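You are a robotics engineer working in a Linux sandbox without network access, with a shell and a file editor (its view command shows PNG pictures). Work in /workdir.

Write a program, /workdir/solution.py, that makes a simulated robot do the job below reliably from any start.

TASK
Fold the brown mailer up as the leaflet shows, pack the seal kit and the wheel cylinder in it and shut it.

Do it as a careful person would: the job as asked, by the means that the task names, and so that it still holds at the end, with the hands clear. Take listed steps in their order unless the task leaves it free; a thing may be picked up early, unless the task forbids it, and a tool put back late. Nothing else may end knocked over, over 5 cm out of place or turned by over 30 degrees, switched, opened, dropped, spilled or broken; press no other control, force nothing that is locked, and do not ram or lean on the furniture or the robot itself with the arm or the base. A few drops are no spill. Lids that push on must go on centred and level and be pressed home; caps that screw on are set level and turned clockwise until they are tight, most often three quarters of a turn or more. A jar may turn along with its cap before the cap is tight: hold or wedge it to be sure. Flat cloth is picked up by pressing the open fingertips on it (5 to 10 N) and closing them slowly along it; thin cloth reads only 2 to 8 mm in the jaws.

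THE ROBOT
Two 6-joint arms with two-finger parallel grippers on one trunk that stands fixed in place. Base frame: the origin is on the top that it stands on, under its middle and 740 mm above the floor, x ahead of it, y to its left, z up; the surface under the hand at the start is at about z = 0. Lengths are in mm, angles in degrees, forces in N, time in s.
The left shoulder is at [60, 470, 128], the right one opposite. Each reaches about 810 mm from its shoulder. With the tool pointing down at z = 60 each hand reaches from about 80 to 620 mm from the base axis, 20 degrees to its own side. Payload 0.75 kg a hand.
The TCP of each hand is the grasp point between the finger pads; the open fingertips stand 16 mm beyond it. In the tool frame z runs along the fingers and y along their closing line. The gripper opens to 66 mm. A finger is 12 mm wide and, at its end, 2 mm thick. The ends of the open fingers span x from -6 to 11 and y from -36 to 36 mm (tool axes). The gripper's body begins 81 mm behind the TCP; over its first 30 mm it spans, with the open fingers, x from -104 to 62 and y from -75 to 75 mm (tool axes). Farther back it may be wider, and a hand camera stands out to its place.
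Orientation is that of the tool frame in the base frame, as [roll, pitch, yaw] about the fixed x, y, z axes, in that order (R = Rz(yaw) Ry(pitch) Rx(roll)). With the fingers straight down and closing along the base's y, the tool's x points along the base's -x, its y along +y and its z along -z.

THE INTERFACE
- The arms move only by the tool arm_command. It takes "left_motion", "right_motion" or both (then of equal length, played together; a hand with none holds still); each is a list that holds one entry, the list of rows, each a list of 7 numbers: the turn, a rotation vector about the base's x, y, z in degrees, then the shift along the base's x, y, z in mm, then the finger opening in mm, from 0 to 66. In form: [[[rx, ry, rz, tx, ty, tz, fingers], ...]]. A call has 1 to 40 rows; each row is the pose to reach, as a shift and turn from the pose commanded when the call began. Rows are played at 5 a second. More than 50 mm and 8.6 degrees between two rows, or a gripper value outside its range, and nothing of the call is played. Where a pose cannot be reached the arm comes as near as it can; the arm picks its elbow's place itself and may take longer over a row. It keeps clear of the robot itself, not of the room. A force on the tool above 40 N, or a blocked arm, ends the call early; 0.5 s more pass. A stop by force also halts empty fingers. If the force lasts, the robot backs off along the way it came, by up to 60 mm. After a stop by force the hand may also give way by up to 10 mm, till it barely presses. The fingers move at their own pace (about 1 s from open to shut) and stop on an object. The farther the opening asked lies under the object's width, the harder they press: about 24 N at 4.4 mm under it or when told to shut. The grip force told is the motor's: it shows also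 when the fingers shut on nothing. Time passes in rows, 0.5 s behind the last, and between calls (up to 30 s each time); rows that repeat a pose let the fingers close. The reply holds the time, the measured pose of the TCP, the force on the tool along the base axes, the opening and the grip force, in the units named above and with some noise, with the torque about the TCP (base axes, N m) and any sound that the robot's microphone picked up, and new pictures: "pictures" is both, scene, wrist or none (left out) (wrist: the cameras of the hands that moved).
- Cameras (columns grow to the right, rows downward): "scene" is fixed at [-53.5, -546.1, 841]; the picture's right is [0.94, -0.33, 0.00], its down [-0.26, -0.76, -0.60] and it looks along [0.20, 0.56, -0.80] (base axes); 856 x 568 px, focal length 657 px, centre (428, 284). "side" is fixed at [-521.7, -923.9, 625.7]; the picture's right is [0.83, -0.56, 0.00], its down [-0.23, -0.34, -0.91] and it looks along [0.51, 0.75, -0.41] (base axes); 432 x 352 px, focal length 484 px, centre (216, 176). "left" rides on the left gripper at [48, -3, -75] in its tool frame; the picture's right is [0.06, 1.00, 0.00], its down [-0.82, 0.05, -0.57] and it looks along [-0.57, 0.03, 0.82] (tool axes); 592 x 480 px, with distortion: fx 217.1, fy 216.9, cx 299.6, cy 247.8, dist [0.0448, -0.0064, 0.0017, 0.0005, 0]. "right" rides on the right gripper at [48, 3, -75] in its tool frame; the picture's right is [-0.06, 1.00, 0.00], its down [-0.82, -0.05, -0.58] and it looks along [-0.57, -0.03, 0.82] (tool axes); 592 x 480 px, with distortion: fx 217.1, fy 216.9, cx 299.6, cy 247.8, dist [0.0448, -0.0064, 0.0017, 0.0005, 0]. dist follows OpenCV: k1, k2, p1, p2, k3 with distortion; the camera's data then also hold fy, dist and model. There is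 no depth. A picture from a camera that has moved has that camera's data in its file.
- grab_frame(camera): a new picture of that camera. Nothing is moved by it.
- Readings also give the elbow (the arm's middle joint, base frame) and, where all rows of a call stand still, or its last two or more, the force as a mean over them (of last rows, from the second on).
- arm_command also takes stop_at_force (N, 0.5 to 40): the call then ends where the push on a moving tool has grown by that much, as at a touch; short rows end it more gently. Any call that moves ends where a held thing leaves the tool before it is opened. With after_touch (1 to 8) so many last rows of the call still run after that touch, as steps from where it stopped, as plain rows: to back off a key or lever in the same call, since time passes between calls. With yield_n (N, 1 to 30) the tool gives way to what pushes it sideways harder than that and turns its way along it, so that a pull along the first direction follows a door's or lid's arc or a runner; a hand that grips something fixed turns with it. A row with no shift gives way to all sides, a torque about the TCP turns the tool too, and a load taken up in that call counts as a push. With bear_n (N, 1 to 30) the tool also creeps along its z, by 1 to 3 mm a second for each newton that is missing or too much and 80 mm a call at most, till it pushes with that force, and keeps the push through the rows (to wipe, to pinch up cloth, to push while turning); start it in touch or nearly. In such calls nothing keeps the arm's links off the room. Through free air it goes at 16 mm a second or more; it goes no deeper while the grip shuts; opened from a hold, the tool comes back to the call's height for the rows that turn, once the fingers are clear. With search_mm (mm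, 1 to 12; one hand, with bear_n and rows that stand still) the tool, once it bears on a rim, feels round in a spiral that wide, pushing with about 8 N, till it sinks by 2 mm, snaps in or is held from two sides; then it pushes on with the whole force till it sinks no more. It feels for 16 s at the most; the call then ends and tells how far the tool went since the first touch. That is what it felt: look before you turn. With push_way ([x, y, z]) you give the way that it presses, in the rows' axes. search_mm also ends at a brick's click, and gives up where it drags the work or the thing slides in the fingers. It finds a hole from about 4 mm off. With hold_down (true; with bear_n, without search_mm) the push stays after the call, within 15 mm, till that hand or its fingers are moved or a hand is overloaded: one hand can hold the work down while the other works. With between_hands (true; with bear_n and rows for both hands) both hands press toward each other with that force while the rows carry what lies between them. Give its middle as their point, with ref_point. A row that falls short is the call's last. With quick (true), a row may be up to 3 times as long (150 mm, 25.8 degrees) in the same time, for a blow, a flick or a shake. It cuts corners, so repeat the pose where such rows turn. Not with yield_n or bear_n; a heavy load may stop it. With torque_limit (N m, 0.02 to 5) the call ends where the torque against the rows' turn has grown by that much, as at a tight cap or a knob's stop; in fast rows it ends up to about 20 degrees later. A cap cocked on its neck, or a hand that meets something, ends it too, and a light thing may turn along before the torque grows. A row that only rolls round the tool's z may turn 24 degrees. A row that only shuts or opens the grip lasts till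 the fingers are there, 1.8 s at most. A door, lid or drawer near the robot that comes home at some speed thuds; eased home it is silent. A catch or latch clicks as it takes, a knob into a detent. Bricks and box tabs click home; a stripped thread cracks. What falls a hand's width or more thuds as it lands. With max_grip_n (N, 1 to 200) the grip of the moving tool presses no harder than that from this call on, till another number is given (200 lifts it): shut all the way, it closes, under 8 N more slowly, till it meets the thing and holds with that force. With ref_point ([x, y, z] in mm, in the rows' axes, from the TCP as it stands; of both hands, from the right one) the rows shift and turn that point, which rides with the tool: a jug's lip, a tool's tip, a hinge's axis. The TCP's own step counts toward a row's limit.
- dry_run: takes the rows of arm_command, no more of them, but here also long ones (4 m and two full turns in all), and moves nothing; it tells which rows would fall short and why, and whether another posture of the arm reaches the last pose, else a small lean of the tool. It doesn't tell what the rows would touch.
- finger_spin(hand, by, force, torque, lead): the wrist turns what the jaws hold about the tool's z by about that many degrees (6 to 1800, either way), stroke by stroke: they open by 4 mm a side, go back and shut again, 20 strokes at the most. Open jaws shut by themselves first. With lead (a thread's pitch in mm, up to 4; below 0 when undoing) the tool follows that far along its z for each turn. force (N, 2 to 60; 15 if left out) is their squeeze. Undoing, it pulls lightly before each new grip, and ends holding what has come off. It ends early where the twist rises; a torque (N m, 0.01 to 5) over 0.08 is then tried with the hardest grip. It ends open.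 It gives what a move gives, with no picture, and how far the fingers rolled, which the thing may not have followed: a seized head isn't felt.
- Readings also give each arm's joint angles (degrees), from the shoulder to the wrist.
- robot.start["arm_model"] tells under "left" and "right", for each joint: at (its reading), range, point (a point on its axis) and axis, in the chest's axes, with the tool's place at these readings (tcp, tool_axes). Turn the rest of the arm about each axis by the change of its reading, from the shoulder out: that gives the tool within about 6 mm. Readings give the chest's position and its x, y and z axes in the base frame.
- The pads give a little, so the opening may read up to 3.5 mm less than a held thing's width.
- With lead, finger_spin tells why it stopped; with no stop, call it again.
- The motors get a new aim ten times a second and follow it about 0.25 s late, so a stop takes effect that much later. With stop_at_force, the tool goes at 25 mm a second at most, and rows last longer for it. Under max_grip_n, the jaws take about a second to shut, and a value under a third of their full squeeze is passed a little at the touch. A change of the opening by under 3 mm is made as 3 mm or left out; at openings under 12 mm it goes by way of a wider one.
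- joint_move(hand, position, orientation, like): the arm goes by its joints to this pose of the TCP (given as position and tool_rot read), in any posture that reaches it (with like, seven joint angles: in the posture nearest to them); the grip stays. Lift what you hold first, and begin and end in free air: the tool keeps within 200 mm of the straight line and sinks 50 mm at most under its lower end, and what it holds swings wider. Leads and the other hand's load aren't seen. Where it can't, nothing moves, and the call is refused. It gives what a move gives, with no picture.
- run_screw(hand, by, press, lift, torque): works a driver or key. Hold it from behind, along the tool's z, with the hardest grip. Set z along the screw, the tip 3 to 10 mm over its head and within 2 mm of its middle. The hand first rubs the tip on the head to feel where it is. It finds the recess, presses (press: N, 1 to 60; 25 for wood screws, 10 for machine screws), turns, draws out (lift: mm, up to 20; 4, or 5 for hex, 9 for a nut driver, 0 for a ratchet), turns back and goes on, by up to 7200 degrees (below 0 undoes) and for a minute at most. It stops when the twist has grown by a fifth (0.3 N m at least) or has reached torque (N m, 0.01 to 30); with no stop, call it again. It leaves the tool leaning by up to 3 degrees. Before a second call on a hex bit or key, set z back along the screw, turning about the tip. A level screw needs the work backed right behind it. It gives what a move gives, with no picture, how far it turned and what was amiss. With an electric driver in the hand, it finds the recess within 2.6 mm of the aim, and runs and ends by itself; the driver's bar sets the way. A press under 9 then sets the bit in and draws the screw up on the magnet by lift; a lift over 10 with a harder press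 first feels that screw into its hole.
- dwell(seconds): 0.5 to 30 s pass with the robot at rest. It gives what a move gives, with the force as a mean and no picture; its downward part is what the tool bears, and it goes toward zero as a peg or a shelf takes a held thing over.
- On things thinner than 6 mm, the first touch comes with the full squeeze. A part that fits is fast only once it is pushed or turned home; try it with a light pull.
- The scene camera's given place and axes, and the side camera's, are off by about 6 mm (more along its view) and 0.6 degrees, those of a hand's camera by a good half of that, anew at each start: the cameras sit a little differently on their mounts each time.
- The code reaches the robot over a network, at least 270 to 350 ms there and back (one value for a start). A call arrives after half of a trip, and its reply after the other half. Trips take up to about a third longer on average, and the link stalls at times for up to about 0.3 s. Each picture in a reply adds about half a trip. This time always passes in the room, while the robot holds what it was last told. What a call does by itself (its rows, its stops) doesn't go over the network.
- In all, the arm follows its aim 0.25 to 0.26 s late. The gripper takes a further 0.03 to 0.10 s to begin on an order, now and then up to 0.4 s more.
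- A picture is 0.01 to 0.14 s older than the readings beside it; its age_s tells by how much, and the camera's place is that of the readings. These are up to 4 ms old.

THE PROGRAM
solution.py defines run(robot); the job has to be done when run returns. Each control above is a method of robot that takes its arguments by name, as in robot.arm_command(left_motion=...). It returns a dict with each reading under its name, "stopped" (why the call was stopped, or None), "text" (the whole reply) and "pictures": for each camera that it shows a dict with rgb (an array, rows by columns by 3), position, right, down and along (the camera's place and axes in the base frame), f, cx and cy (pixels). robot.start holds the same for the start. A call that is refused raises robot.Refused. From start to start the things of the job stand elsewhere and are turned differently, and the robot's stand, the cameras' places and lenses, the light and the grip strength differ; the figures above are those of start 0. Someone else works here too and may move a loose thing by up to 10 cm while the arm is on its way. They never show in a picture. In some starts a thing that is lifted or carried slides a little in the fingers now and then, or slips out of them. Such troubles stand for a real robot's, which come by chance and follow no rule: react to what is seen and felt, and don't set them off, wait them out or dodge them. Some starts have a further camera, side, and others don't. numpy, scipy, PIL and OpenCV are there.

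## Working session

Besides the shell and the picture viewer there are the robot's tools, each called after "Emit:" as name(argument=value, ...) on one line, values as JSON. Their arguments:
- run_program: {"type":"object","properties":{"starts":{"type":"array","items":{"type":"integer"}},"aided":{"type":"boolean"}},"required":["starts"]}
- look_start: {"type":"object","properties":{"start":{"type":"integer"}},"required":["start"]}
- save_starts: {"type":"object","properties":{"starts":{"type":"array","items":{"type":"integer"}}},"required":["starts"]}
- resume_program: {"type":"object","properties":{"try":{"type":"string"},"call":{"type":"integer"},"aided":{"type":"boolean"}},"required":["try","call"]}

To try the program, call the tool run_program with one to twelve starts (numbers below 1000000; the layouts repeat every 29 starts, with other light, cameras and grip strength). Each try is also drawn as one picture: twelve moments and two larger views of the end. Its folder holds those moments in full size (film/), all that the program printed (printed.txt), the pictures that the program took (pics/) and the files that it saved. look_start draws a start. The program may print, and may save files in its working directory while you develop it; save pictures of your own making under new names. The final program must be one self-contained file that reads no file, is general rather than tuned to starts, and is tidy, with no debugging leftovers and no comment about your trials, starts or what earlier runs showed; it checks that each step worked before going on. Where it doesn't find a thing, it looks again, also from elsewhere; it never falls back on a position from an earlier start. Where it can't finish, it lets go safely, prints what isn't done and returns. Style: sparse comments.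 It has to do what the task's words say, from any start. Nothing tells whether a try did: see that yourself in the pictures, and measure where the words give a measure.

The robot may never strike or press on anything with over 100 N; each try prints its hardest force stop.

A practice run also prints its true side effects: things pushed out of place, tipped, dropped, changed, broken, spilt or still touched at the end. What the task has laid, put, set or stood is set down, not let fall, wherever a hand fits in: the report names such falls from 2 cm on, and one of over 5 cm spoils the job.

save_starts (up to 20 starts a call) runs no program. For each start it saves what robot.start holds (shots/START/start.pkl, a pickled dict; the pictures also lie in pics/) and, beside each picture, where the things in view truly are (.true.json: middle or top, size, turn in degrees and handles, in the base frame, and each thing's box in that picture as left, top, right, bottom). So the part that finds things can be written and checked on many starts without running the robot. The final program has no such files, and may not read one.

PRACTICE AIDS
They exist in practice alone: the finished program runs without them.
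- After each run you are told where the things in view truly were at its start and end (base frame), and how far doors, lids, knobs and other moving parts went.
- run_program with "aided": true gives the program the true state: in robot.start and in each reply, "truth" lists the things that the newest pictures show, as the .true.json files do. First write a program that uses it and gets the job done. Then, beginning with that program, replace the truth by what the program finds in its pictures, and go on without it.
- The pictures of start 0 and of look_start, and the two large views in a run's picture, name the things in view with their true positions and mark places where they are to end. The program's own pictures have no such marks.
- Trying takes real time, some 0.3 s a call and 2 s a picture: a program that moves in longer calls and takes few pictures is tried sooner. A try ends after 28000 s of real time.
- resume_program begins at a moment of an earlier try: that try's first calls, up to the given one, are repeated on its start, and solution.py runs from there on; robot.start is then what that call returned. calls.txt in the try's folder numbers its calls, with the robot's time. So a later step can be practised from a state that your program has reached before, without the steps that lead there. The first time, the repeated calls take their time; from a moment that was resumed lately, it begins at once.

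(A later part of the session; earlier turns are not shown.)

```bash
        tilt += (miss - .1) * .7; b.go({h: [(None, Q(tilt))]}, off=2 * TIP - off, hold=2, bear_n=force, **DOWNWARD)
    b.go({h: [(None, None, 45)]}, hold=4, max_grip_n=force * .7); tell('nip')
    p, R = h.true(); pivot = (hinge + 1.5 * UP - p) @ R
    if h.width() > 54.5:
        b.go({h: [(h.aimed(pivot)[0] - 11 * out, Q(tilt - to))]}, off=pivot, turn=4, bear_n=force * .75, hold=0, **DOWNWARD); tell('flip'); peek(b, 'flip', h.name)
    p, R = h.tip(pivot), h.aimed()[1]; rock = lambda a: rotv(out * a) @ R
    b.go({h: [(p + 10 * UP, None, min(66, h.width() + 4)), (p + 17 * UP, rock(14), 66), (p + 22 * UP, rock(-14)), (p + 60 * UP + 14 * out, Q(0))]}, off=pivot, speed=12, hold=0, max_grip_n=200); b.resync(h)
FLAPS = dict(innerR=(A(-28, -160), 90, 63, 90), front=(A(-51.5, -38), 0, 65.1, -90), tuck=(A(216.1, -22), 180, 58.1, 90), innerL=(A(-10, 160), -90, 63, -90))
def raise_edge(b, h, name):
    """Sees to it that a finger fits under the edge of a flap."""
    m = b.box; at, heading, length, roll = FLAPS[name]; roll = roll if h is b.L else -90
    Q = lambda t: m.aim(heading, t, roll); off = pad(Q(15), 66); out = lambda: -m.way(*Rz(heading)[:, 0]); flat = at - length * Rz(heading)[:2, 0]; raised = lambda: m.on(name, *flat, 0)[2] > 6.5
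    if raised(): return
    travel(b, h, (m.at(*flat, 60) + 10 * out(), Q(6)), grip=66, off=off); look(b)
    for _ in range(3):
        flip(b, h, m.at(*at, 0), out(), length, Q); look(b, **{name: 13})
        if raised(): return
    raise Blocked
def scoop(b, h, name, flat, heading, roll, skew=0):
    """Gets the lower finger under the raised edge of a flap."""
    raise_edge(b, h, name); m = b.box; R = m.aim(heading + skew, 40, roll); off = pad(R, 66); out = -m.way(*Rz(heading)[:, 0]); edge = m.on(name, *flat, 0); edge[2] = max(edge[2] * .3 + 1.5, edge[2] - 18)
    travel(b, h, (edge + 12 * out + 60 * UP + 20 * out * (edge[2] > 10), R), grip=66, off=off)
    b.go({h: [(edge + 12 * out + 12 * UP,)]}, off=off, speed=14); b.settle({h: (edge + 10 * out + 5 * UP, R)}, off=off, n=1, tol=0); b.settle({h: (edge + 6 * out, R)}, off=off, n=2); show(b, 'low', h, off=off)
    b.go({h: [(edge - 17 * out,)]}, off=off, speed=6); show(b, 'under', h, off=off)
def flips(b):
    travel(b, b.R, (A(300, -150, 150), aim(90, 20, 0)))
    for name in ('innerR', 'front', 'tuck'): raise_edge(b, b.L, name)
def crease(b, h, name, at, a0, forces, to):
    """Folds a wall over nearly flat, as its crease springs back by half."""
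    m = b.box; follow(b, h, arc(at, a0, 140), tries=0); p0 = h.tip(); way = m.way(-.3 * PANELS[name][2][0], 0, -.95); angles = np.arange(175, 120, -5)
    try:
        for f in forces:
            b.go({h: [(None,)]}, hold=7, bear_n=f, push_way=[*map(float, way)]); got = np.interp(h.tip()[2], [at(a)[0][2] for a in angles], angles)
            peek(b, 'deep%d' % f, 'scene', **{name: 160}); log('    got', got, 'F', h.get('force'), m.local(h.tip()))
            if got >= to: break
        h.sunk(h.tip() - p0 + way * (f - 8) * give(h))
    except Blocked: pass
    b.go({h: arc(at, 150, 75, 12)})
def hold_outer(b, u):
    m, R = b.box, b.R; Q = m.aim(85 if u < 0 else 97, 45, 0)
    if b.holding(R, u): return
    let_go(b, [R]); travel(b, R, (m.at(u, -155, 70), Q)); hold(b, {R: (m.at(u, -141, 3), Q)}, 18, u); look(b)
def chain(a): return dict(back=a, lid=a * .2, tuck=12)
def back_up(b):
    m, L = b.box, b.L; hold_outer(b, -8); scoop(b, L, 'tuck', (274.2, -22), 180, 90); Q = L.aimed()[1]; off = pad(Q, 66); at = lambda a: (m.on('tuck', 254, -22, 0, **chain(a)), Q)
    b.go({L: arc(at, m.angle['back'] + 2, 58, 6)}, off=off, speed=15); peek(b, 'up', 'scene', **chain(58))
    b.go({L: arc(at, 58, 22, 6) + [(at(20)[0] + m.way(45, 0, 0),)]}, off=off, speed=20); look(b, back=27, lid=1, tuck=10)
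def back_over(b):
    m, L = b.box, b.L; hold_outer(b, -8); Q = m.aim(180, 48, 180); edge = m.on('tuck', 274.2, -22, 0); top = lambda a: m.on('tuck', 274.2, -22, 0, **chain(a)) + m.way(-2, 0, -28); a0 = max(66, m.angle['back'] - 6)
    at = lambda a: face(m, 'back', np.interp(a, (95, 135), (104, 124)), -60, blend(m, 110, 170, (180, 48, 180), (180, 32, 180)))(a)
    if m.angle['back'] < 62:
        travel(b, L, (edge + m.way(25, 0, -28), Q))
        b.go({L: [(edge + m.way(-2, 0, -28),)] + [(top(a),) for a in np.linspace(m.angle['back'] + 3, 62, 5)]}, speed=15); peek(b, 'up', 'scene', **chain(62))
    else: travel(b, L, (at(a0)[0] + m.way(50, 0, 10), Q))
    b.go({L: [at(a0)]}, speed=12); peek(b, 'down', 'scene', back=66, lid=8, tuck=10)
    crease(b, L, 'back', at, a0, (20, 23, 25, 26), 160); b.go({L: [(at(75)[0] + m.way(30, 0, 0),)]}); b.resync(L); look(b, back=89, lid=1, bearL=-38, bearR=-38)
def turn2(b):
    m, L, R = b.box, b.L, b.R; Q = m.aim(-90, 0, -10); hold_outer(b, -8)
    if m.local(L.tip())[0] > 40: travel(b, L, (m.at(170, -40, 280), m.aim(180, 20, 180)), (m.at(-70, 60, 290), Q))
    travel(b, L, (m.at(-70, 60, 80), Q)); hold(b, {L: (m.at(-70, 60, 3), Q)}, 8, 'drag'); look(b); drag(b, 266, 158, 11, b.hands, along=.7); let_go(b, b.hands); look(b)
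def front_up(b):
    m, L = b.box, b.L; hold_outer(b, 6); scoop(b, L, 'front', (-116.6, -38), 0, -90, skew=-18); Q = L.aimed()[1]; off = pad(Q, 66); at = lambda a: (m.on('front', -100, -38, -5 * min(a / 45, 1), front=a), Q)
    follow(b, L, arc(at, 5, 92), off, tries=0); peek(b, 'up', 'scene', front=90)
    b.go({L: arc(at, 92, 40) + [(at(40)[0] + m.way(-30, 10, 5),), (at(40)[0] + m.way(-30, 10, 40),)]}, off=off); look(b, front=48)
def front_over(b):
    m, L = b.box, b.L; hold_outer(b, 6); at = lambda a: face(m, 'front', np.interp(a, (95, 135), (-104, -111)), -62, blend(m, 60, 170, (-32, 42, -160), (-26, 30, -160)))(a); a0 = max(m.angle['front'] - 3, 35); p, Q = at(a0)
    travel(b, L, (p + m.way(-22, 15, 50), Q), (p + m.way(-22, 5, 3), Q)); b.go({L: [(p,)]}, speed=12); peek(b, 'ready')
    crease(b, L, 'front', at, a0, (22, 24, 25, 26), 154); b.go({L: [(at(75)[0] + m.way(-20, 10, 60),)]}); b.resync(L); look(b, front=89, fearL=-38, fearR=-38)
def hold_in(b, s, v, force):
    """Straddles the front wall and presses on the floor with the inner finger."""
    h = s.hold; Q = s.aim(-108, 30, 198) if s.k > 0 else s.aim(-136, 12, 198); p = s.at(-22 if s.k > 0 else -28, v, 3); off = finger(Q, s.way(1, 0, 0), 66)
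    if b.holding(h, v): return
    if h in b.holds: b.go({h: [(h.tip() + 25 * UP,)]}, speed=15); b.resync(h)
    else: travel(b, h, (p + s.way(-55, 40, 100), Q), (p + 80 * UP, Q), grip=66, off=off)
    hold(b, {h: (p, Q)}, force, v); look(b)
def hold_ears(b, s): hold_in(b, s, *((5, 20) if s.k > 0 else (47, 20)))
def hold_side(b, s): hold_in(b, s, *((40, 18) if s.k > 0 else (47, 20)))
def station(b, s, x, y):
    """Draws the mailer to a place with the hand that is to hold it."""
    v = 5 if s.k > 0 else 47; hold_in(b, s, v, 8); drag(b, x, y, 0, [s.hold]); b.press([s.hold], 20, v); look(b)
def hold_left(b):
    let_go(b, [b.R], 70); travel(b, b.R, (A(270, -110, 150), aim(90, 30, 0))); station(b, Side(b, 'R'), 236, 162)
def sweep(b, s, name, e, stance, more=()):
    """Sweeps an ear round from the side with the inner face of one finger, low down, so that its wall does not lean."""
    h = s.work; hold_ears(b, s)
    def at(a, r, z, w):
        Q = stance(a); side = finger(Q, s.way(e, 0, 0), w) - TIP
        return s.at(e * (51.5 - r * np.sin(np.radians(a))), -88 - r * np.cos(np.radians(a)), z) - Q @ side, Q, w
    p, Q, _ = at(-68, 45, 17, 60); travel(b, h, (p + s.way(-15 * e, -70, 50), Q), (p + s.way(0, -40, 8), Q), grip=60); b.go({h: [(p,)]}, speed=12); peek(b, 'ready')
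    way = [at(*k) for k in ((-50, 26, 17, 60), (-20, 24, 17, 60), (5, 26, 17, 44), (25, 30, 19, 28), (42, 33, 21, 28), (58, 34, 23, 28), (74, 34, 25, 28), (90, 34, 27, 28), *more)]
    follow(b, h, way, tries=1, most=10); peek(b, 'ear', 'scene', **{s.n(name): 145 if more else 90})
    b.go({h: way[:6:-1] + ([(s.at(-22, -102, 30),), (s.at(-25, -130, 90),)] if more else [(s.at(15 * e, -125, 27),), (s.at(10 * e, -170, 70),)])}, speed=20); look(b, **{s.n(name): 78 if more else 48})
def ear_b1(b, s): sweep(b, s, 'bear', 1, lambda a: s.aim(85, 53, 0))
def ear_b2(b, s):
    m, h = b.box, s.work; hold_ears(b, s); lean = 80 if s.k > 0 else 90; m.angle['back'] = lean; R0, R1 = ((34, 43, 150), (38, 42, 150)) if s.k > 0 else [(26, 35, 147)] * 2
    at = s.face('bear', 82.5, -121, blend(s, -35, 145, R0, R1), top=26); a0 = s.angle('bear') - 15; p, Q = at(a0)
    travel(b, h, (p + s.way(-15, -60, 25), Q), (p + s.way(-10, -28, 0), Q)); b.go({h: [(p,)]}, speed=15); peek(b, 'ready')
    follow(b, h, arc(at, a0, 168, 16), tries=1, most=10); peek(b, 'over', 'scene', **s.all(bear=163))
    b.go({h: arc(at, 168, 60, 14) + [(s.at(10, -150, 50),)]}); look(b, **s.all(bear=87, back=lean))
def ear_f(b, s): sweep(b, s, 'fear', -1, blend(s, 90, 150, (78, 50, -8), (91, 48, -8)), [(102, 34, 29, 0), (116, 35, 31, 0), (128, 35, 33, 0), (140, 36, 33, 0), (152, 36, 33, 0), (162, 36, 33, 0)])
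def front_upright(b, s):
    m, h = b.box, s.work; hold_ears(b, s); Q = s.aim(88, 30, 0); at = s.face('front', -102, -58, Q); p = at(m.angle['front'] - 12)[0]
    travel(b, h, (p + s.way(-10, -70, 45), Q), (p + s.way(-10, -30, 0), Q)); follow(b, h, [(p, Q), at(85), at(96)], tries=1, most=8); peek(b, 'nudge', 'scene', front=95)
    b.go({h: [(at(80)[0],), (p + s.way(-10, 0, 0),), (p + s.way(-10, -90, 60),)]}, speed=12); look(b, front=89)
def back_upright(b, s):
    m, h = b.box, s.work; hold_ears(b, s); Q = s.aim(75, 45, -30); k = m.angle; top = lambda a, bend: s.on('tuck', 245, -52, -8, back=a, lid=k['lid'] + bend, tuck=k['tuck'] + bend / 2); p = top(k['back'] - 5, 0)
    travel(b, h, (s.at(-20, -170, 190), Q), (p + s.way(10, -70, 10), Q)); b.go({h: [(p + s.way(10, 0, 0),), (top(91, 5),)]}, speed=10); peek(b, 'nudge', 'scene', back=89)
    b.go({h: [(p,), (p + s.way(0, -70, 10),)]}, speed=12); look(b, back=88, lid=-6)
def wing_back(b, s):
    """Bends the lid and its wing back, out of the side wall's way."""
    m, h = b.box, s.work; hold_ears(b, s); Q = s.aim(38, 42, 150); k = dict(m.angle); mix = lambda name, to, t: k[s.n(name)] + (to - k[s.n(name)]) * t
    at = lambda t: (s.on('wing', 188, -100, 7, back=mix('back', 76, t), lid=mix('lid', -36, t), wing=mix('wing', -30, t)), Q)
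    travel(b, h, (at(-.25)[0] + s.way(0, -10, 0), Q)); b.go({h: [at(t) for t in np.linspace(0, 1, 5)]}, speed=15); peek(b, 'bent', 'scene', back=76, lid=-36, wingR=-30)
    b.go({h: [at(t) for t in (.75, .5, .25, 0)] + [(s.at(0, -170, 140),)]}, speed=15); look(b, **s.all(back=79, lid=-14, wing=-10))
def curl(a): return dict(outer=a, top=6 + a * .06, inner=10 + a * .2)
def side_up(b, s):
    h = s.work; hold_side(b, s); scoop(b, h, s.n('inner'), (-6, -223 * s.k), 90 * s.k, -90 * s.k); Q = h.aimed()[1]; off = pad(Q, 66); at = lambda a: (s.on('inner', -6, -200, 0, **curl(a)), Q)
    b.go({h: arc(at, s.angle('outer') + 2, 74, 8)}, off=off, speed=15); peek(b, 'up', 'scene', **s.all(**curl(74)))
    b.go({h: arc(at, 74, 25, 8) + [(at(25)[0] + s.way(0, -45, 0),)]}, off=off, speed=20); look(b, **s.all(**curl(36)))
def side_over(b, s):
    """Rolls the side flap over the ears with open jaws and pinches it shut. Then the jaws slide down it with a light grip, which drags its tab into the slot."""
    m, h = b.box, s.work; hold_side(b, s); Q = lambda t: rotv(m.way(0, -15, 0)) @ s.aim(90, t, 90); lead = lambda w: finger(Q(0), s.way(0, 1, 0), w)
    e = s.on('inner', -10, -223, 0); top = lambda a: s.on('inner', -10, -223, 0, **curl(a)) + s.way(0, -6, -13)
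    travel(b, h, (e + s.way(0, -60, 60), s.aim(90, 12, 0)), (e + s.way(0, -40, 0), Q(8)), (e + s.way(0, -25, -13), Q(8)), grip=66, off=lead(66)); h.learn()
    b.go({h: [(top(a),) for a in np.linspace(s.angle('outer'), 75, 4)]}, off=lead(66), speed=15); look(b, **s.all(**curl(75)))
    at = lambda outer, g, tilt, w: (s.on('inner', -10, -213, 0, outer=outer, top=g * .47, inner=g * .53) - Q(tilt) @ (lead(w) - TIP), Q(tilt), w)
    lag = steer(b, h, [at(*k) for k in ((84, 50, 10, 66), (86, 75, 12, 66), (88, 100, 12, 64), (90, 120, 12, 56), (90, 135, 10, 48), (90, 148, 8, 39), (90, 158, 6, 31))])
    b.go({h: [(h.tip() * UP + s.at(-10, -85, 1.5) + lag * A(1, 1, 0), Q(4), 0)]}, hold=8); peek(b, 'pinch', h.name, **s.all(outer=90, top=76, inner=103, fear=90, bear=90)); show(b, 'pinch', h); h.rebase()
    for grip, force in ((10, 22), (12, 26)):
        b.go({h: [(None,)]}, hold=4, max_grip_n=grip); r = b.go({h: [(None,)]}, hold=8, bear_n=force, **DOWNWARD); peek(b, 'bear', h.name, **s.all(top=90, inner=90)); show(b, 'bear', h)
        if 'click' in r['text']: break
    p = h.aimed()[0]; b.go({h: [(p + 15 * UP,), (None, None, 34)]}, speed=8, hold=3); b.go({h: [(p + 95 * UP,)]}, speed=15, hold=0, max_grip_n=200); b.resync(h)
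    look(b, **s.all(outer=90, top=90, inner=90, fear=90, bear=90))
def cross(b):
    L, R = b.L, b.R; travel(b, R, (A(270, -150, 160), aim(90, 30, 0))); hold_side(b, Side(b, 'R'))
    L.rebase(); b.press([L], 8, 'drag'); drag(b, 264, 54, 0, [L]); let_go(b, [L], 110); look(b)
def flip_left(b): raise_edge(b, b.L, 'innerL')
def hold_right(b):
    travel(b, b.L, (b.box.at(-20, 230, 150), b.box.aim(-90, 30, 0))); station(b, Side(b, 'L'), 264, 54)
def leave(b):
    L, R, m = b.L, b.R, b.box; travel(b, L, (m.at(-40, 230, 190), m.aim(-90, 20, 0))); let_go(b, [R], 120); look(b)
def item(b, name):
    peek(b, 'goods', 'right', 'scene')
    t = TRUTH.get(name) or {t['name']: t for t in b.r.start['truth']}[name]; yaw = t['yaw']
    return A(*t['centre'][:2], 0) + Rz(yaw) @ A(0, 6.5 * (name != 'seal kit'), 0), yaw
def put(b, name, along, z, width, v, turn, lean=0):
    """Carries a thing into the tray. It is held along from its middle, with the fingertips z above the board."""
    m, h = b.box, b.R; p, yaw = item(b, name); yaw += turn; hand = rotv([lean, 0, 0]) @ aim(0, 13 + along / 3, 180); Q = Rz(yaw) @ hand; p = p + Rz(yaw) @ A(along, 0, 12 + z)
    travel(b, h, (p + 110 * UP, Q), grip=66); peek(b, 'high', 'right'); b.go({h: [(p + 40 * UP,)]}, speed=20); b.settle({h: (p + 35 * UP, Q)}); peek(b, 'above', 'right')
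    b.go({h: [(p,)]}, speed=10); b.settle({h: (p, Q)}, n=1); b.go({h: [(None, None, 0)]}, hold=7); low = h.tip()[2]; show(b, 'grip', h)
    b.go({h: [(p + 120 * UP,)]}, speed=15); peek(b, 'lifted', 'right'); Q = Rz(m.yaw) @ hand; p = m.at(2 + along, v, low - 9)
    travel(b, h, (p + m.way(0, -60, 100), Q), (p + 90 * UP, Q)); b.settle({h: (p + 80 * UP, Q)}); look(b); b.go({h: [(p + 10 * UP,)]}, speed=12); b.settle({h: (p + 6 * UP, Q)}, n=2)
    b.go({h: [(p,)]}, speed=4); show(b, 'down', h); peek(b, 'down', 'right'); b.go({h: [(None, None, width + 12)]}, hold=4); b.go({h: [(p + 85 * UP,)]}, speed=15); look(b)
    log('  ', name, TRUTH.get(name) and (m.local(A(*TRUTH[name]['centre'])), TRUTH[name]['yaw'], TRUTH[name]['tilt']))
def solvable(b, name, along):
    """Of the two ways to take a thing, the one that leaves the wrist the most room."""
    p, yaw = item(b, name); q = [b.R.kin.solve(p + 40 * UP, aim(yaw + t, 11, 180)) for t in (0, 180)]
    return 180 * int(np.argmin([999 if k is None else abs(k[5]) for k in q]))
def pack(b):
    travel(b, b.R, (A(300, -130, 190), aim(70, 0, 0)))
    turn = solvable(b, 'wheel cylinder', 15)
    put(b, 'seal kit', 4, 4, 46, -19, solvable(b, 'seal kit', 0)); put(b, 'wheel cylinder', 15, 7, 26, 30 if turn else 38, turn, 12)
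    travel(b, b.R, (b.box.at(-50, -60, 130), b.R.aimed()[1]), (b.box.at(-60, -200, 150), b.box.aim(90, 30, 0)))
def grip_wall(b, s):
    """Takes the side wall in the jaws and bears down on it. The other hand lets go of its wall."""
    m, h = b.box, s.work; Q = rotv(m.way(0, -33, 0)) @ s.aim(90, 0, 90); p = s.at(-8, -83.5, 44); up = -Q[:, 2]
    if b.holding(h, 'wall'): return
    loose(b, Side(b, 'L' if s.k > 0 else 'R'))
    travel(b, h, (p + 110 * up + s.way(-10, -60, 0), Q), (p + 70 * up, Q), grip=40); look(b); p = s.at(-8, -83.5, 44); b.settle({h: (p + 45 * up, Q)}, n=2); b.go({h: [(p,)]}, speed=12); b.go({h: [(None, None, 0)]}, hold=6); b.press([h], 12, 'wall')
    show(b, 'wall', h); look(b)
def loose(b, s):
    h = s.work; Q = h.true()[1]
    if h not in b.holds: return
    b.go({h: [(None, None, 36)]}, hold=3); b.go({h: [(h.tip() - 90 * Q[:, 2],)]}, speed=15, hold=0); b.resync(h); travel(b, h, (s.at(-50, -270, 150), s.aim(90, 30, 0)), grip=36)
def wing(b, s):
    """Turns a wing in with the flank of a finger on its edge, then pinches it flat on the lid."""
    m, h = b.box, s.work; grip_wall(b, Side(b, 'L' if s.k > 0 else 'R')); lid = m.angle['lid']; Q = lambda heading: s.aim(heading, np.interp(heading, (60, 103), (36, 56)), 0)
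    def at(a, give, heading):
        m.angle['lid'] = lid + give; return s.face('wing', 160, -115, Q(heading))(a)
    p, R = at(s.angle('wing') - 16, 0, 90); travel(b, h, (p + s.way(0, -70, 40), R)); b.go({h: [(p,)]}, speed=15); h.learn(); peek(b, 'ready')
    steer(b, h, [at(*k) for k in ((15, 7, 88), (30, 12, 76), (45, 15, 62), (60, 14, 55), (75, 12, 60), (90, 8, 80))]); m.angle['lid'] = max(lid, 0); R = Q(103)
    at = lambda a, w, R=R: (s.on('wing', 168, -117, -2, wing=a) - R @ (finger(R, s.way(-1, 0, 0), w) - TIP), R, w)
    way = [at(*k) for k in ((90, 64), (104, 54), (120, 45), (138, 36), (154, 27))]; lag = steer(b, h, [at(90, 64, Q(85))] + way)
    b.go({h: [(s.on('lid', 168, -42, 3) + lag, R, 0)]}, hold=7); peek(b, 'pinch', h.name, **s.all(wing=175))
    b.go({h: way[::-1] + [(way[0][0] + s.way(0, -50, 30),)]}, speed=14); look(b, **s.all(wing=97, lid=0))
def astride(m, tilt): return rotv(m.way(0, tilt, 0)) @ m.aim(-90, np.interp(tilt, (-25, 0), (16, 32)), 0)
def tuck_down(b):
    """Folds the tuck flap by pressing down on its edge with the flat of a finger, which leaves the lid standing."""
    m, h = b.box, b.L; loose(b, Side(b, 'R')); look(b); Q = m.aim(-22, 63, -90); k = m.angle; under = TIP + A(0, 2 + .44 * 22, 0) * -np.sign(Q[2, 1]) - A(0, 0, 22)
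    at = lambda lid, a: (m.on('tuck', 274, 10, 0, lid=lid, tuck=a) - Q @ (under - TIP), Q); p = at(k['lid'], k['tuck'])[0]
    travel(b, h, (p + m.way(-70, 110, 10), Q), (p + m.way(-40, 20, 18), Q)); b.go({h: [(p + 14 * UP,)]}); b.settle({h: (p + 10 * UP, Q)}, n=1); peek(b, 'ready')
    way = [at(*k) for k in ((k['lid'], k['tuck']), (k['lid'], 28), (0, 45), (0, 62), (0, 80))] + [(m.on('tuck', 252, 0, -2, lid=0, tuck=a), Q) for a in (98, 115, 135)]
    steer(b, h, way); b.go({h: way[:2:-1] + [(way[3][0] + m.way(-30, 60, 25),)]}, speed=14); look(b, lid=0, tuck=72)
def corner(m, lid, a, tilt, r=29):
    """The jaws astride the crease between lid and tuck flap, the front finger r from it on the flap."""
    Q = astride(m, tilt); y = Q[:, 1] * np.sign(Q[:, 1] @ m.way(1, 0, 0)); p = m.on('tuck', 216 + r, 10, 0, lid=lid, tuck=a); F, t = m.frames(lid=lid)['lid']
    w = (t - p) @ F[:, 2] / (y @ F[:, 2]); return p + y * w / 2, Q, w
def close(b):
    """Takes the corner of lid and tuck flap in the jaws, leads the flap in behind the front wall, and presses the lid home."""
    m, h = b.box, b.L; Q = lambda t: astride(m, t); k = m.angle
    at = lambda lid, a, r, t, w, off=1.5: (m.on('tuck', 216 + r, 10, -off, lid=lid, tuck=a) - Q(t) @ (finger(Q(t), m.way(-1, 0, 0), w) - TIP), Q(t), w)
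    p = at(k['lid'], k['tuck'], 36, 0, 66, 18)[0]; travel(b, h, (p + m.way(-15, 140, 10), Q(0)), (p + m.way(0, 80, 10), Q(0)), grip=66); b.go({h: [(p,)]}); h.learn(); peek(b, 'ready')
    steer(b, h, [at(*k) for k in ((k['lid'] + 4, 82, 36, 4, 66), (6, 100, 32, 10, 60), (6, 120, 29, 16, 46))])
    steer(b, h, [corner(m, lid, 122, tilt) for lid, tilt in ((6, 20), (18, 10), (30, -2), (42, -13), (52, -22), (60, -26), (67, -28))])
    at = lambda a, t, w: (m.on('lid', 190, 10, -1, lid=a) - Q(t) @ (finger(Q(t), m.way(1, 0, 0), w) - TIP), Q(t), w)
    steer(b, h, [at(*k) for k in ((67, -12, 48), (68, 2, 66), (75, 8, 66), (82, 10, 66), (88, 10, 66), (92, 10, 66), (95, 10, 66))]); show(b, 'shut', h)
    b.go({h: [(h.tip() + 80 * UP,)]}, speed=10); b.call('dwell', seconds=3); look(b, lid=90, tuck=92, wingL=90, wingR=90)
def side_steps(end):
    yield ear_b1, end, dict(bear=(30, 130))
    yield ear_b2, end, dict(bear=(78, 130))
    yield ear_f, end, dict(fear=(70, 130))
    if end == 'R': yield from ((front_upright, end, dict(front=(84, 96))), (back_upright, end, dict(back=(84, 96))))
    yield side_up, end, dict(outer=(20, 80))
    yield side_over, end, dict(outer=(82, 100), inner=(70, 115))
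STEPS = [(start, '', {}), (turn1, '', {}), (flips, '', {}), (back_up, '', dict(back=(15, 110))), (back_over, '', dict(back=(84, 110))), (turn2, '', {}),
         (front_up, '', dict(front=(30, 110))), (front_over, '', dict(front=(84, 110))), (hold_left, '', {}), (wing_back, 'R', dict(lid=(-40, -7))), *side_steps('R'),
         (cross, '', {}), (flip_left, '', {}), (hold_right, '', {}), *side_steps('L'), (leave, '', {}), (pack, '', {}),
         (wing, 'R', dict(wing=(88, 130))), (wing, 'L', dict(wing=(88, 130))), (tuck_down, '', dict(tuck=(62, 120))), (close, '', dict(lid=(86, 100)))]
def perform(b, step, end, goal):
    """Does a step until the creases stand within its goal."""
    s = Side(b, end or 'R'); goal = s.all(**goal); met = lambda: all(lo <= b.box.angle[k] <= hi for k, (lo, hi) in goal.items())
    for _ in range(3):
        if goal and met(): return
        try:
            step(b, s) if end else step(b)
            if met(): return
            log('  NOT MET', {k: round(b.box.angle[k]) for k in goal})
        except Blocked:
            log('  BLOCKED'); peek(b, 'blocked', 'scene', 'left', 'right')
            for h in b.hands:
                if h not in b.holds: back_out(b, h)
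            look(b, 30, **{k: (b.box.angle[k] + lo) / 2 for k, (lo, _) in goal.items()})
    if not (goal and met()): raise Failed
E
python3 - <<'E'
s=open('/workdir/dev/dbg.py').read()
i=s.index("_call, _go =")
s=s[:i]+'''_call = Bot.call
def _logged(s, name, **a):
    N[0] += 1; r = _call(s, name, **a); take(r)
    if name == 'grab_frame' and STEP[0] == 'start' and not MOCK: pickle.dump((r, s.last), open('%03d_tour_%s.pkl' % (N[0], a['camera']), 'wb'))
    for l in r.get('text', '').split('\\n'):
        if l and not l.startswith(KNOWN) and name != 'grab_frame' and not MOCK: log(N[0], '>>', l.replace('; the commanded pose is now the measured one', '').replace('(the readings are from after the stop)', '')[:230])
    return r
Bot.call = _logged
def show(b, tag, *hs, off=TIP):
    m = b.box
    for h in hs or (b.L, b.R):
        log(N[0], tag, h.name[0], 'tip', m.local(h.tip(off)), 'err', (h.tip(off) - h.aimed(off)[0]) @ Rz(m.yaw), 'F', (h.get('force') @ Rz(m.yaw)).round(), 'w', h.width())
def snap(b, tag, cams, **info):
    TRUTH.clear()
    for c in cams:
        r = b.call('grab_frame', camera=c)
        pickle.dump((r, dict(b.last, step=STEP[0], box=copy.deepcopy(vars(b.box)), holds=[h.name for h in b.holds], **info)), open('%03d_%s_%s.pkl' % (N[0], tag, c), 'wb'))
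    t = TRUTH.get('brown mailer')
    log(N[0], tag, 't', b.last['time_s'], t and (t['centre'], t['yaw'] + 90, t['tilt']), ' '.join('%s=%.0f' % (k, TRUTH[k]['now']) for k in PANELS if abs(TRUTH.get(k, {}).get('now', 0)) >= 1.5))
def peek(b, tag, *cams, **expect):
    if MOCK: b.r.expect(b, STEP[0] + ':' + tag, expect)
    elif WATCH or tag in ALWAYS: snap(b, tag, cams or ('scene',))
def pin(b, place):
    t = TRUTH.get('brown mailer'); log('  free place', place.x, t and (t['centre'], t['yaw'] + 90))
    if t and PIN: place.mean = A(*t['centre'][:2], place.x[2] + (t['yaw'] + 90 - place.x[2] + 180) % 360 - 180); place.doubt = A(.3, .3, .3)
def true_look(b, doubt=12, place=None, was=None, **expect):
    m = b.box
    if MOCK: return b.r.expect(b, STEP[0] + ':look', dict(expect, **({} if place is None else dict(pose=place))))
    snap(b, 'look', ('scene', 'left', 'right'), args=dict(doubt=doubt, place=place, was=was, **expect)); t = TRUTH.get('brown mailer')
    if t and t['tilt'] < 3: m.p, m.yaw = A(*t['centre'][:2], 0), m.yaw + (t['yaw'] + 90 - m.yaw + 180) % 360 - 180
    m.angle.update({k: TRUTH[k]['now'] for k in PANELS if 'now' in TRUTH.get(k, {})})
def mock_start(b):
    b.rigs = {}
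    for poses in TOUR: b.go({h: h.swing(A(*k[:3]), aim(*k[3:]), 66) for h, k in zip(b.hands, poses)}, speed=42, turn=7.8); peek(b, 'tour')
ALWAYS, PIN, STOP = ('blocked', 'goods', 'high', 'above', 'lifted', 'down', 'pinch'), True, None
def run(robot):
    """Runs the steps; /workdir/resume.pkl (if there) is the state saved after one of them."""
    old = pickle.load(open('/workdir/resume.pkl', 'rb')) if os.path.exists('/workdir/resume.pkl') else None
    if old: robot.start.setdefault('arm_model', old['arm_model'])
    b = Bot(robot); model = robot.start['arm_model']; take(robot.start); todo = [(f.__name__ + e, f, e, g) for f, e, g in STEPS]; names = [k[0] for k in todo]
    if STOP: todo = todo[:names.index(STOP) + 1]
    if MOCK: robot.bot = b; todo[0] = ('start', mock_start, '', {})
    if old:
        b.rigs = {k: Guess(x, 1e-3) for k, x in old['rigs'].items()}
        for h in b.hands: vars(h).update(old[h.name]); h.real = h.kin.warped(b.rigs[h.name].x)
        vars(b.box).update(old['box']); vars(b).update(old['bot']); N[0] = old['n']; b.holds = {h: old['holds'][h.name] for h in b.hands if h.name in old['holds']}
        todo = todo[names.index(old['step']) + 1:]
        if MOCK: robot.place(old)
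    for name, *step in todo:
        log('==', name); STEP[0] = name
        try: perform(b, *step)
        except Failed as e: log('FAILED', name); print('FAILED', name); MOCK or snap(b, 'failed', ('scene', 'left', 'right')); return
        st = dict(step=name, n=N[0], arm_model=model, box=vars(b.box), last={k: v for k, v in b.last.items() if k != 'pictures'}, holds={h.name: k for h, k in b.holds.items()},
                  bot={k: v for k, v in vars(b).items() if k not in ('r', 'last', 'box', 'L', 'R', 'rigs', 'hands', 'holds')}, rigs={k: g.x for k, g in b.rigs.items()})
        for h in b.hands: st[h.name] = {k: v for k, v in vars(h).items() if k not in ('bot', 'kin', 'real')}
        pickle.dump(st, open('state_%s.pkl' % name, 'wb'))
'''
open('/workdir/dev/dbg.py','w').write(s)
E
cat > b.sh <<'E'
#!/bin/bash
# b.sh 'python lines': dev build
cd /workdir; (cat dev/geo.py dev/box.py dev/arm.py dev/see.py dev/act.py dev/job.py dev/dbg.py; for a in "$@"; do if [ -f "$a" ]; then cat "$a"; else echo "$a"; fi; done) > solution.py; python3 -m py_compile solution.py
E
./b.sh 'look = true_look'; time OWN=1 ./mock.py 6 2>&1 | grep -v ': *$' | awk 'NF>1' | cut -c1-170 | head -150; grep -E "UNREACH|NOT MET|FAILED" /tmp/mock/log.txt | cut -c1-150 | head -20
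```

```text
flips:look lwp:6(/)
flips:flip lfix:20(rail/polefoot)
flips:flip lbox:1(finger/lid)
back_over:up lway:1(tip/tuck)
back_over:down lbox:2(cam/lid)
back_over:deep20 hh:23(rail/block)
back_over:look hh:23(rail/block)
front_over:ready lfix:9(block/pole)
hold_left:look lway:1(block/tuck) lbox:7(rail/front)
hold_left:look lbox:7(rail/front)
hold_left:look lbox:7(rail/front)
wing_backR:bent lbox:7(rail/front)
wing_backR:look lbox:7(rail/front)
ear_b1R:ready lbox:7(rail/front)
ear_b1R:ear lbox:7(rail/front)
ear_b1R:look lbox:7(rail/front)
ear_b2R:ready rwp:9(/) lbox:7(rail/front)
ear_b2R:over hh:9(cam/rail) lbox:7(rail/front) rbox:5(block/fearR)
ear_b2R:look hh:12(cam/rail) lbox:7(rail/front)
ear_fR:ready rway:10(tip/innerR) rwp:8(/) lbox:7(rail/front)
ear_fR:ear rwp:8(/) lbox:7(rail/front) rbox:-9(finger/fearR)
ear_fR:look rwp:9(/) lbox:7(rail/front)
back_uprightR:nudge lbox:7(rail/front) rbox:-1(finger/tuck)
back_uprightR:look lbox:7(rail/front)
side_overR:look rway:7(tip/innerR) rbox:1(finger/innerR)
side_overR:steer rbox:-5(finger/topR)
side_overR:steer rbox:-9(rail/innerR)
side_overR:steer rbox:-15(rail/innerR)
side_overR:steer rbox:-15(rail/innerR)
side_overR:steer rbox:-15(rail/innerR)
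side_overR:pinch rbox:-6(finger/innerR)
side_overR:bear rbox:-5(finger/innerR)
cross:look lbox:11(rail/front)
ear_b1L:ready lbox:6(cam/innerL)
ear_b2L:over hh:17(rail/cam)
ear_b2L:look hh:18(rail/cam)
ear_fL:ready lway:9(tip/innerL) lwp:-3(/)
ear_fL:ear lwp:8(/) lbox:-9(finger/fearL)
ear_fL:look lwp:-3(/)
side_upL:up lwp:-1(/)
side_overL:look lway:7(tip/innerL) lbox:1(finger/innerL)
side_overL:steer hh:24(finger/cam) lbox:-5(finger/topL)
side_overL:steer hh:20(rail/cam) lbox:-9(rail/innerL)
side_overL:steer hh:19(rail/cam) lbox:-15(rail/innerL)
side_overL:steer hh:20(rail/cam) lbox:-15(rail/innerL)
side_overL:steer hh:19(rail/cam) lbox:-15(rail/innerL)
side_overL:pinch hh:24(rail/cam) lbox:-6(finger/innerL)
side_overL:bear hh:23(rail/cam) lbox:-4(finger/innerL)
side_overL:look hh:24(rail/cam)
leave:look rbox:8(rail/tuck)
pack:goods rway:7(rail/tuck)
pack:look rway:9(cam/tuck) rbox:10(cam/tuck)
pack:down rbox:6(cam/lid)
pack:look rbox:10(cam/tuck)
wingR:look lbox:-5(finger/outerL)
wingR:ready lbox:-5(finger/outerL)
wingR:steer lbox:-5(finger/outerL) rbox:-5(finger/wingR)
wingR:steer lbox:-5(finger/outerL)
wingR:steer lbox:-5(finger/outerL)
wingR:steer lbox:-5(finger/outerL)
wingR:steer lbox:-5(finger/outerL)
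wingR:steer lbox:-5(finger/outerL)
wingR:steer lbox:-5(finger/outerL)
wingR:steer lbox:-5(finger/outerL)
wingR:steer lbox:-5(finger/outerL)
wingR:steer lbox:-5(finger/outerL) rbox:9(cam/wingR)
wingR:steer lbox:-5(finger/outerL) rbox:2(cam/wingR)
wingR:steer lbox:-5(finger/outerL) rbox:-2(cam/wingR)
wingR:pinch lbox:-5(finger/outerL) rbox:-6(finger/lid)
wingR:look lbox:-5(finger/outerL)
wingL:look rbox:-5(finger/outerR)
wingL:ready rbox:-5(finger/outerR)
wingL:steer lbox:-4(finger/wingL) rbox:-5(finger/outerR)
wingL:steer lwp:8(/) lbox:-5(finger/wingL) rbox:-5(finger/outerR)
wingL:steer lwp:7(/) rbox:-5(finger/outerR)
wingL:steer rbox:-5(finger/outerR)
wingL:steer rbox:-5(finger/outerR)
wingL:steer lwp:4(/) rbox:-5(finger/outerR)
wingL:steer lwp:7(/) rbox:-5(finger/outerR)
wingL:steer rbox:-5(finger/outerR)
wingL:steer rbox:-5(finger/outerR)
wingL:steer lbox:10(cam/wingL) rbox:-5(finger/outerR)
wingL:steer lbox:3(cam/wingL) rbox:-5(finger/outerR)
wingL:steer lbox:2(cam/wingL) rbox:-5(finger/outerR)
wingL:pinch lbox:-6(finger/lid) rbox:-5(finger/outerR)
wingL:look rbox:-5(finger/outerR)
tuck_down:steer lbox:-1(finger/tuck)
close:steer lbox:-3(finger/tuck)
close:steer lbox:-6(finger/tuck)
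close:steer lbox:-7(finger/tuck)
close:steer lbox:-4(finger/tuck)
close:steer lbox:-10(finger/tuck)
close:steer lbox:-4(finger/tuck)
close:steer lbox:-11(finger/tuck)
close:steer lbox:-6(finger/tuck)
close:steer lbox:2(rail/tuck)
close:steer lbox:-5(rail/tuck)
close:steer lbox:-14(rail/tuck)
close:steer lbox:-15(rail/tuck)
close:steer lbox:-13(rail/tuck)
close:steer lbox:-12(rail/wingL)
close:steer lbox:-15(rail/wingL)
close:steer lbox:-15(rail/wingL)
mock ok
left [  -4.  -59.   62.  -74.    7. -168.] [136.  40. 166. 174. 106. 145.] maxstep [ 9. 11.  8. 46. 10. 42.]
right [  31.  -17.   34.  -54.   18. -126.] [ 95.  49. 136. 117. 104. 115.] maxstep [ 5.  9. 20. 12. 12. 15.]
UNREACHABLE left [171.1 192.5  21.8] [  65.8  -10.   164.6  173.5   24.5 -166.9] 4.118621153525899
UNREACHABLE left [175.  172.9  17.8] [  66.8   -5.2  160.9  173.5   25.5 -166.3] 1.3394668044866889
UNREACHABLE left [176.9 163.   15.8] [  67.1   -3.1  159.1  173.5   25.8 -166.1] 1.9475559146957842
UNREACHABLE left [178.8 153.2  13.8] [  67.4   -1.2  157.2  173.5   25.9 -165.9] 2.5167745942781385
UNREACHABLE left [200.2 157.2  13.8] [  64.    -0.4  156.5  173.5   26.1 -168.2] 1.202936336204026
real	0m17.919s
user	0m17.784s
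sys	0m0.152s
```

```bash
cd /workdir; for r in 070 071 072 073 074; do grep -E "==| t [0-9]" runs/${r}_start0/log.txt | awk '/==/{n=$2} !/==/{p=$5$6$8; if(n!=o){printf "%s:%s ", n,p; o=n}}'; echo; done | tr -d '([' | sed 's/\.0//g'; Q=1 OWN=1 ./mock.py 6 2>&1 | grep -E "^(ear_.*L|side_upL|ear_fR)" | cut -c1-120
```

```text
flip_left:265,70,1, 
flip_left:265,70,1, hold_right:268,60,-1, ear_b1L:268,60,-1, ear_b2L:268,61,-1, ear_fL:268,61,-1, side_inL:268,62,-1, 
side_upL:268,62,-1, side_overL:268,62,-1, seatL:269,62,-1, 
pack:267,62,0, grip_wallL:267,62,0, wingR:268,63,0, grip_wallR:265,62,-2, wingL:266,63,-2, tuck:262,64,1, close:256,63,-1, 
wingR:268,63,0, grip_wallR:267,62,0, wingL:268,64,0, tuck_down:263,63,-4, tuck:264,63,-4, close:264,63,-3, 
ear_fR:ready [ 51.  23. 116.] [ 117.   18. -123.] rway:10(tip/innerR) rwp:8(/) lbox:7(rail/front)
ear_fR:ear [ 51.  23. 116.] [ 67.  29. -81.] rwp:8(/) lbox:7(rail/front) rbox:-9(finger/fearR)
ear_fR:look [ 51.  23. 116.] [ 71.  23. -79.] rwp:9(/) lbox:7(rail/front)
ear_b1L:ready [ 119.   35. -150.] [ 14.  61. 110.] lbox:6(cam/innerL)
ear_b1L:ear [ 137.   29. -156.] [ 14.  61. 110.] 
ear_b1L:look [  97.   33. -127.] [ 14.  61. 110.] 
ear_b2L:ready [-56.  32. -51.] [ 14.  61. 110.] 
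ear_b2L:over [-50.  38. -52.] [ 14.  61. 110.] hh:17(rail/cam)
ear_b2L:look [-51.  39. -48.] [ 14.  61. 110.] hh:18(rail/cam)
ear_fL:ready [ 174.   26. -166.] [ 14.  61. 110.] lway:9(tip/innerL) lwp:-3(/)
ear_fL:ear [ 125.   18. -133.] [ 14.  61. 110.] lwp:8(/) lbox:-9(finger/fearL)
ear_fL:look [ 97.   7. -96.] [ 14.  61. 110.] lwp:-3(/)
side_upL:up [34. 30. 39.] [ 14.  61. 110.] lwp:-1(/)
side_upL:look [52. 37.  5.] [ 14.  61. 110.] 
```

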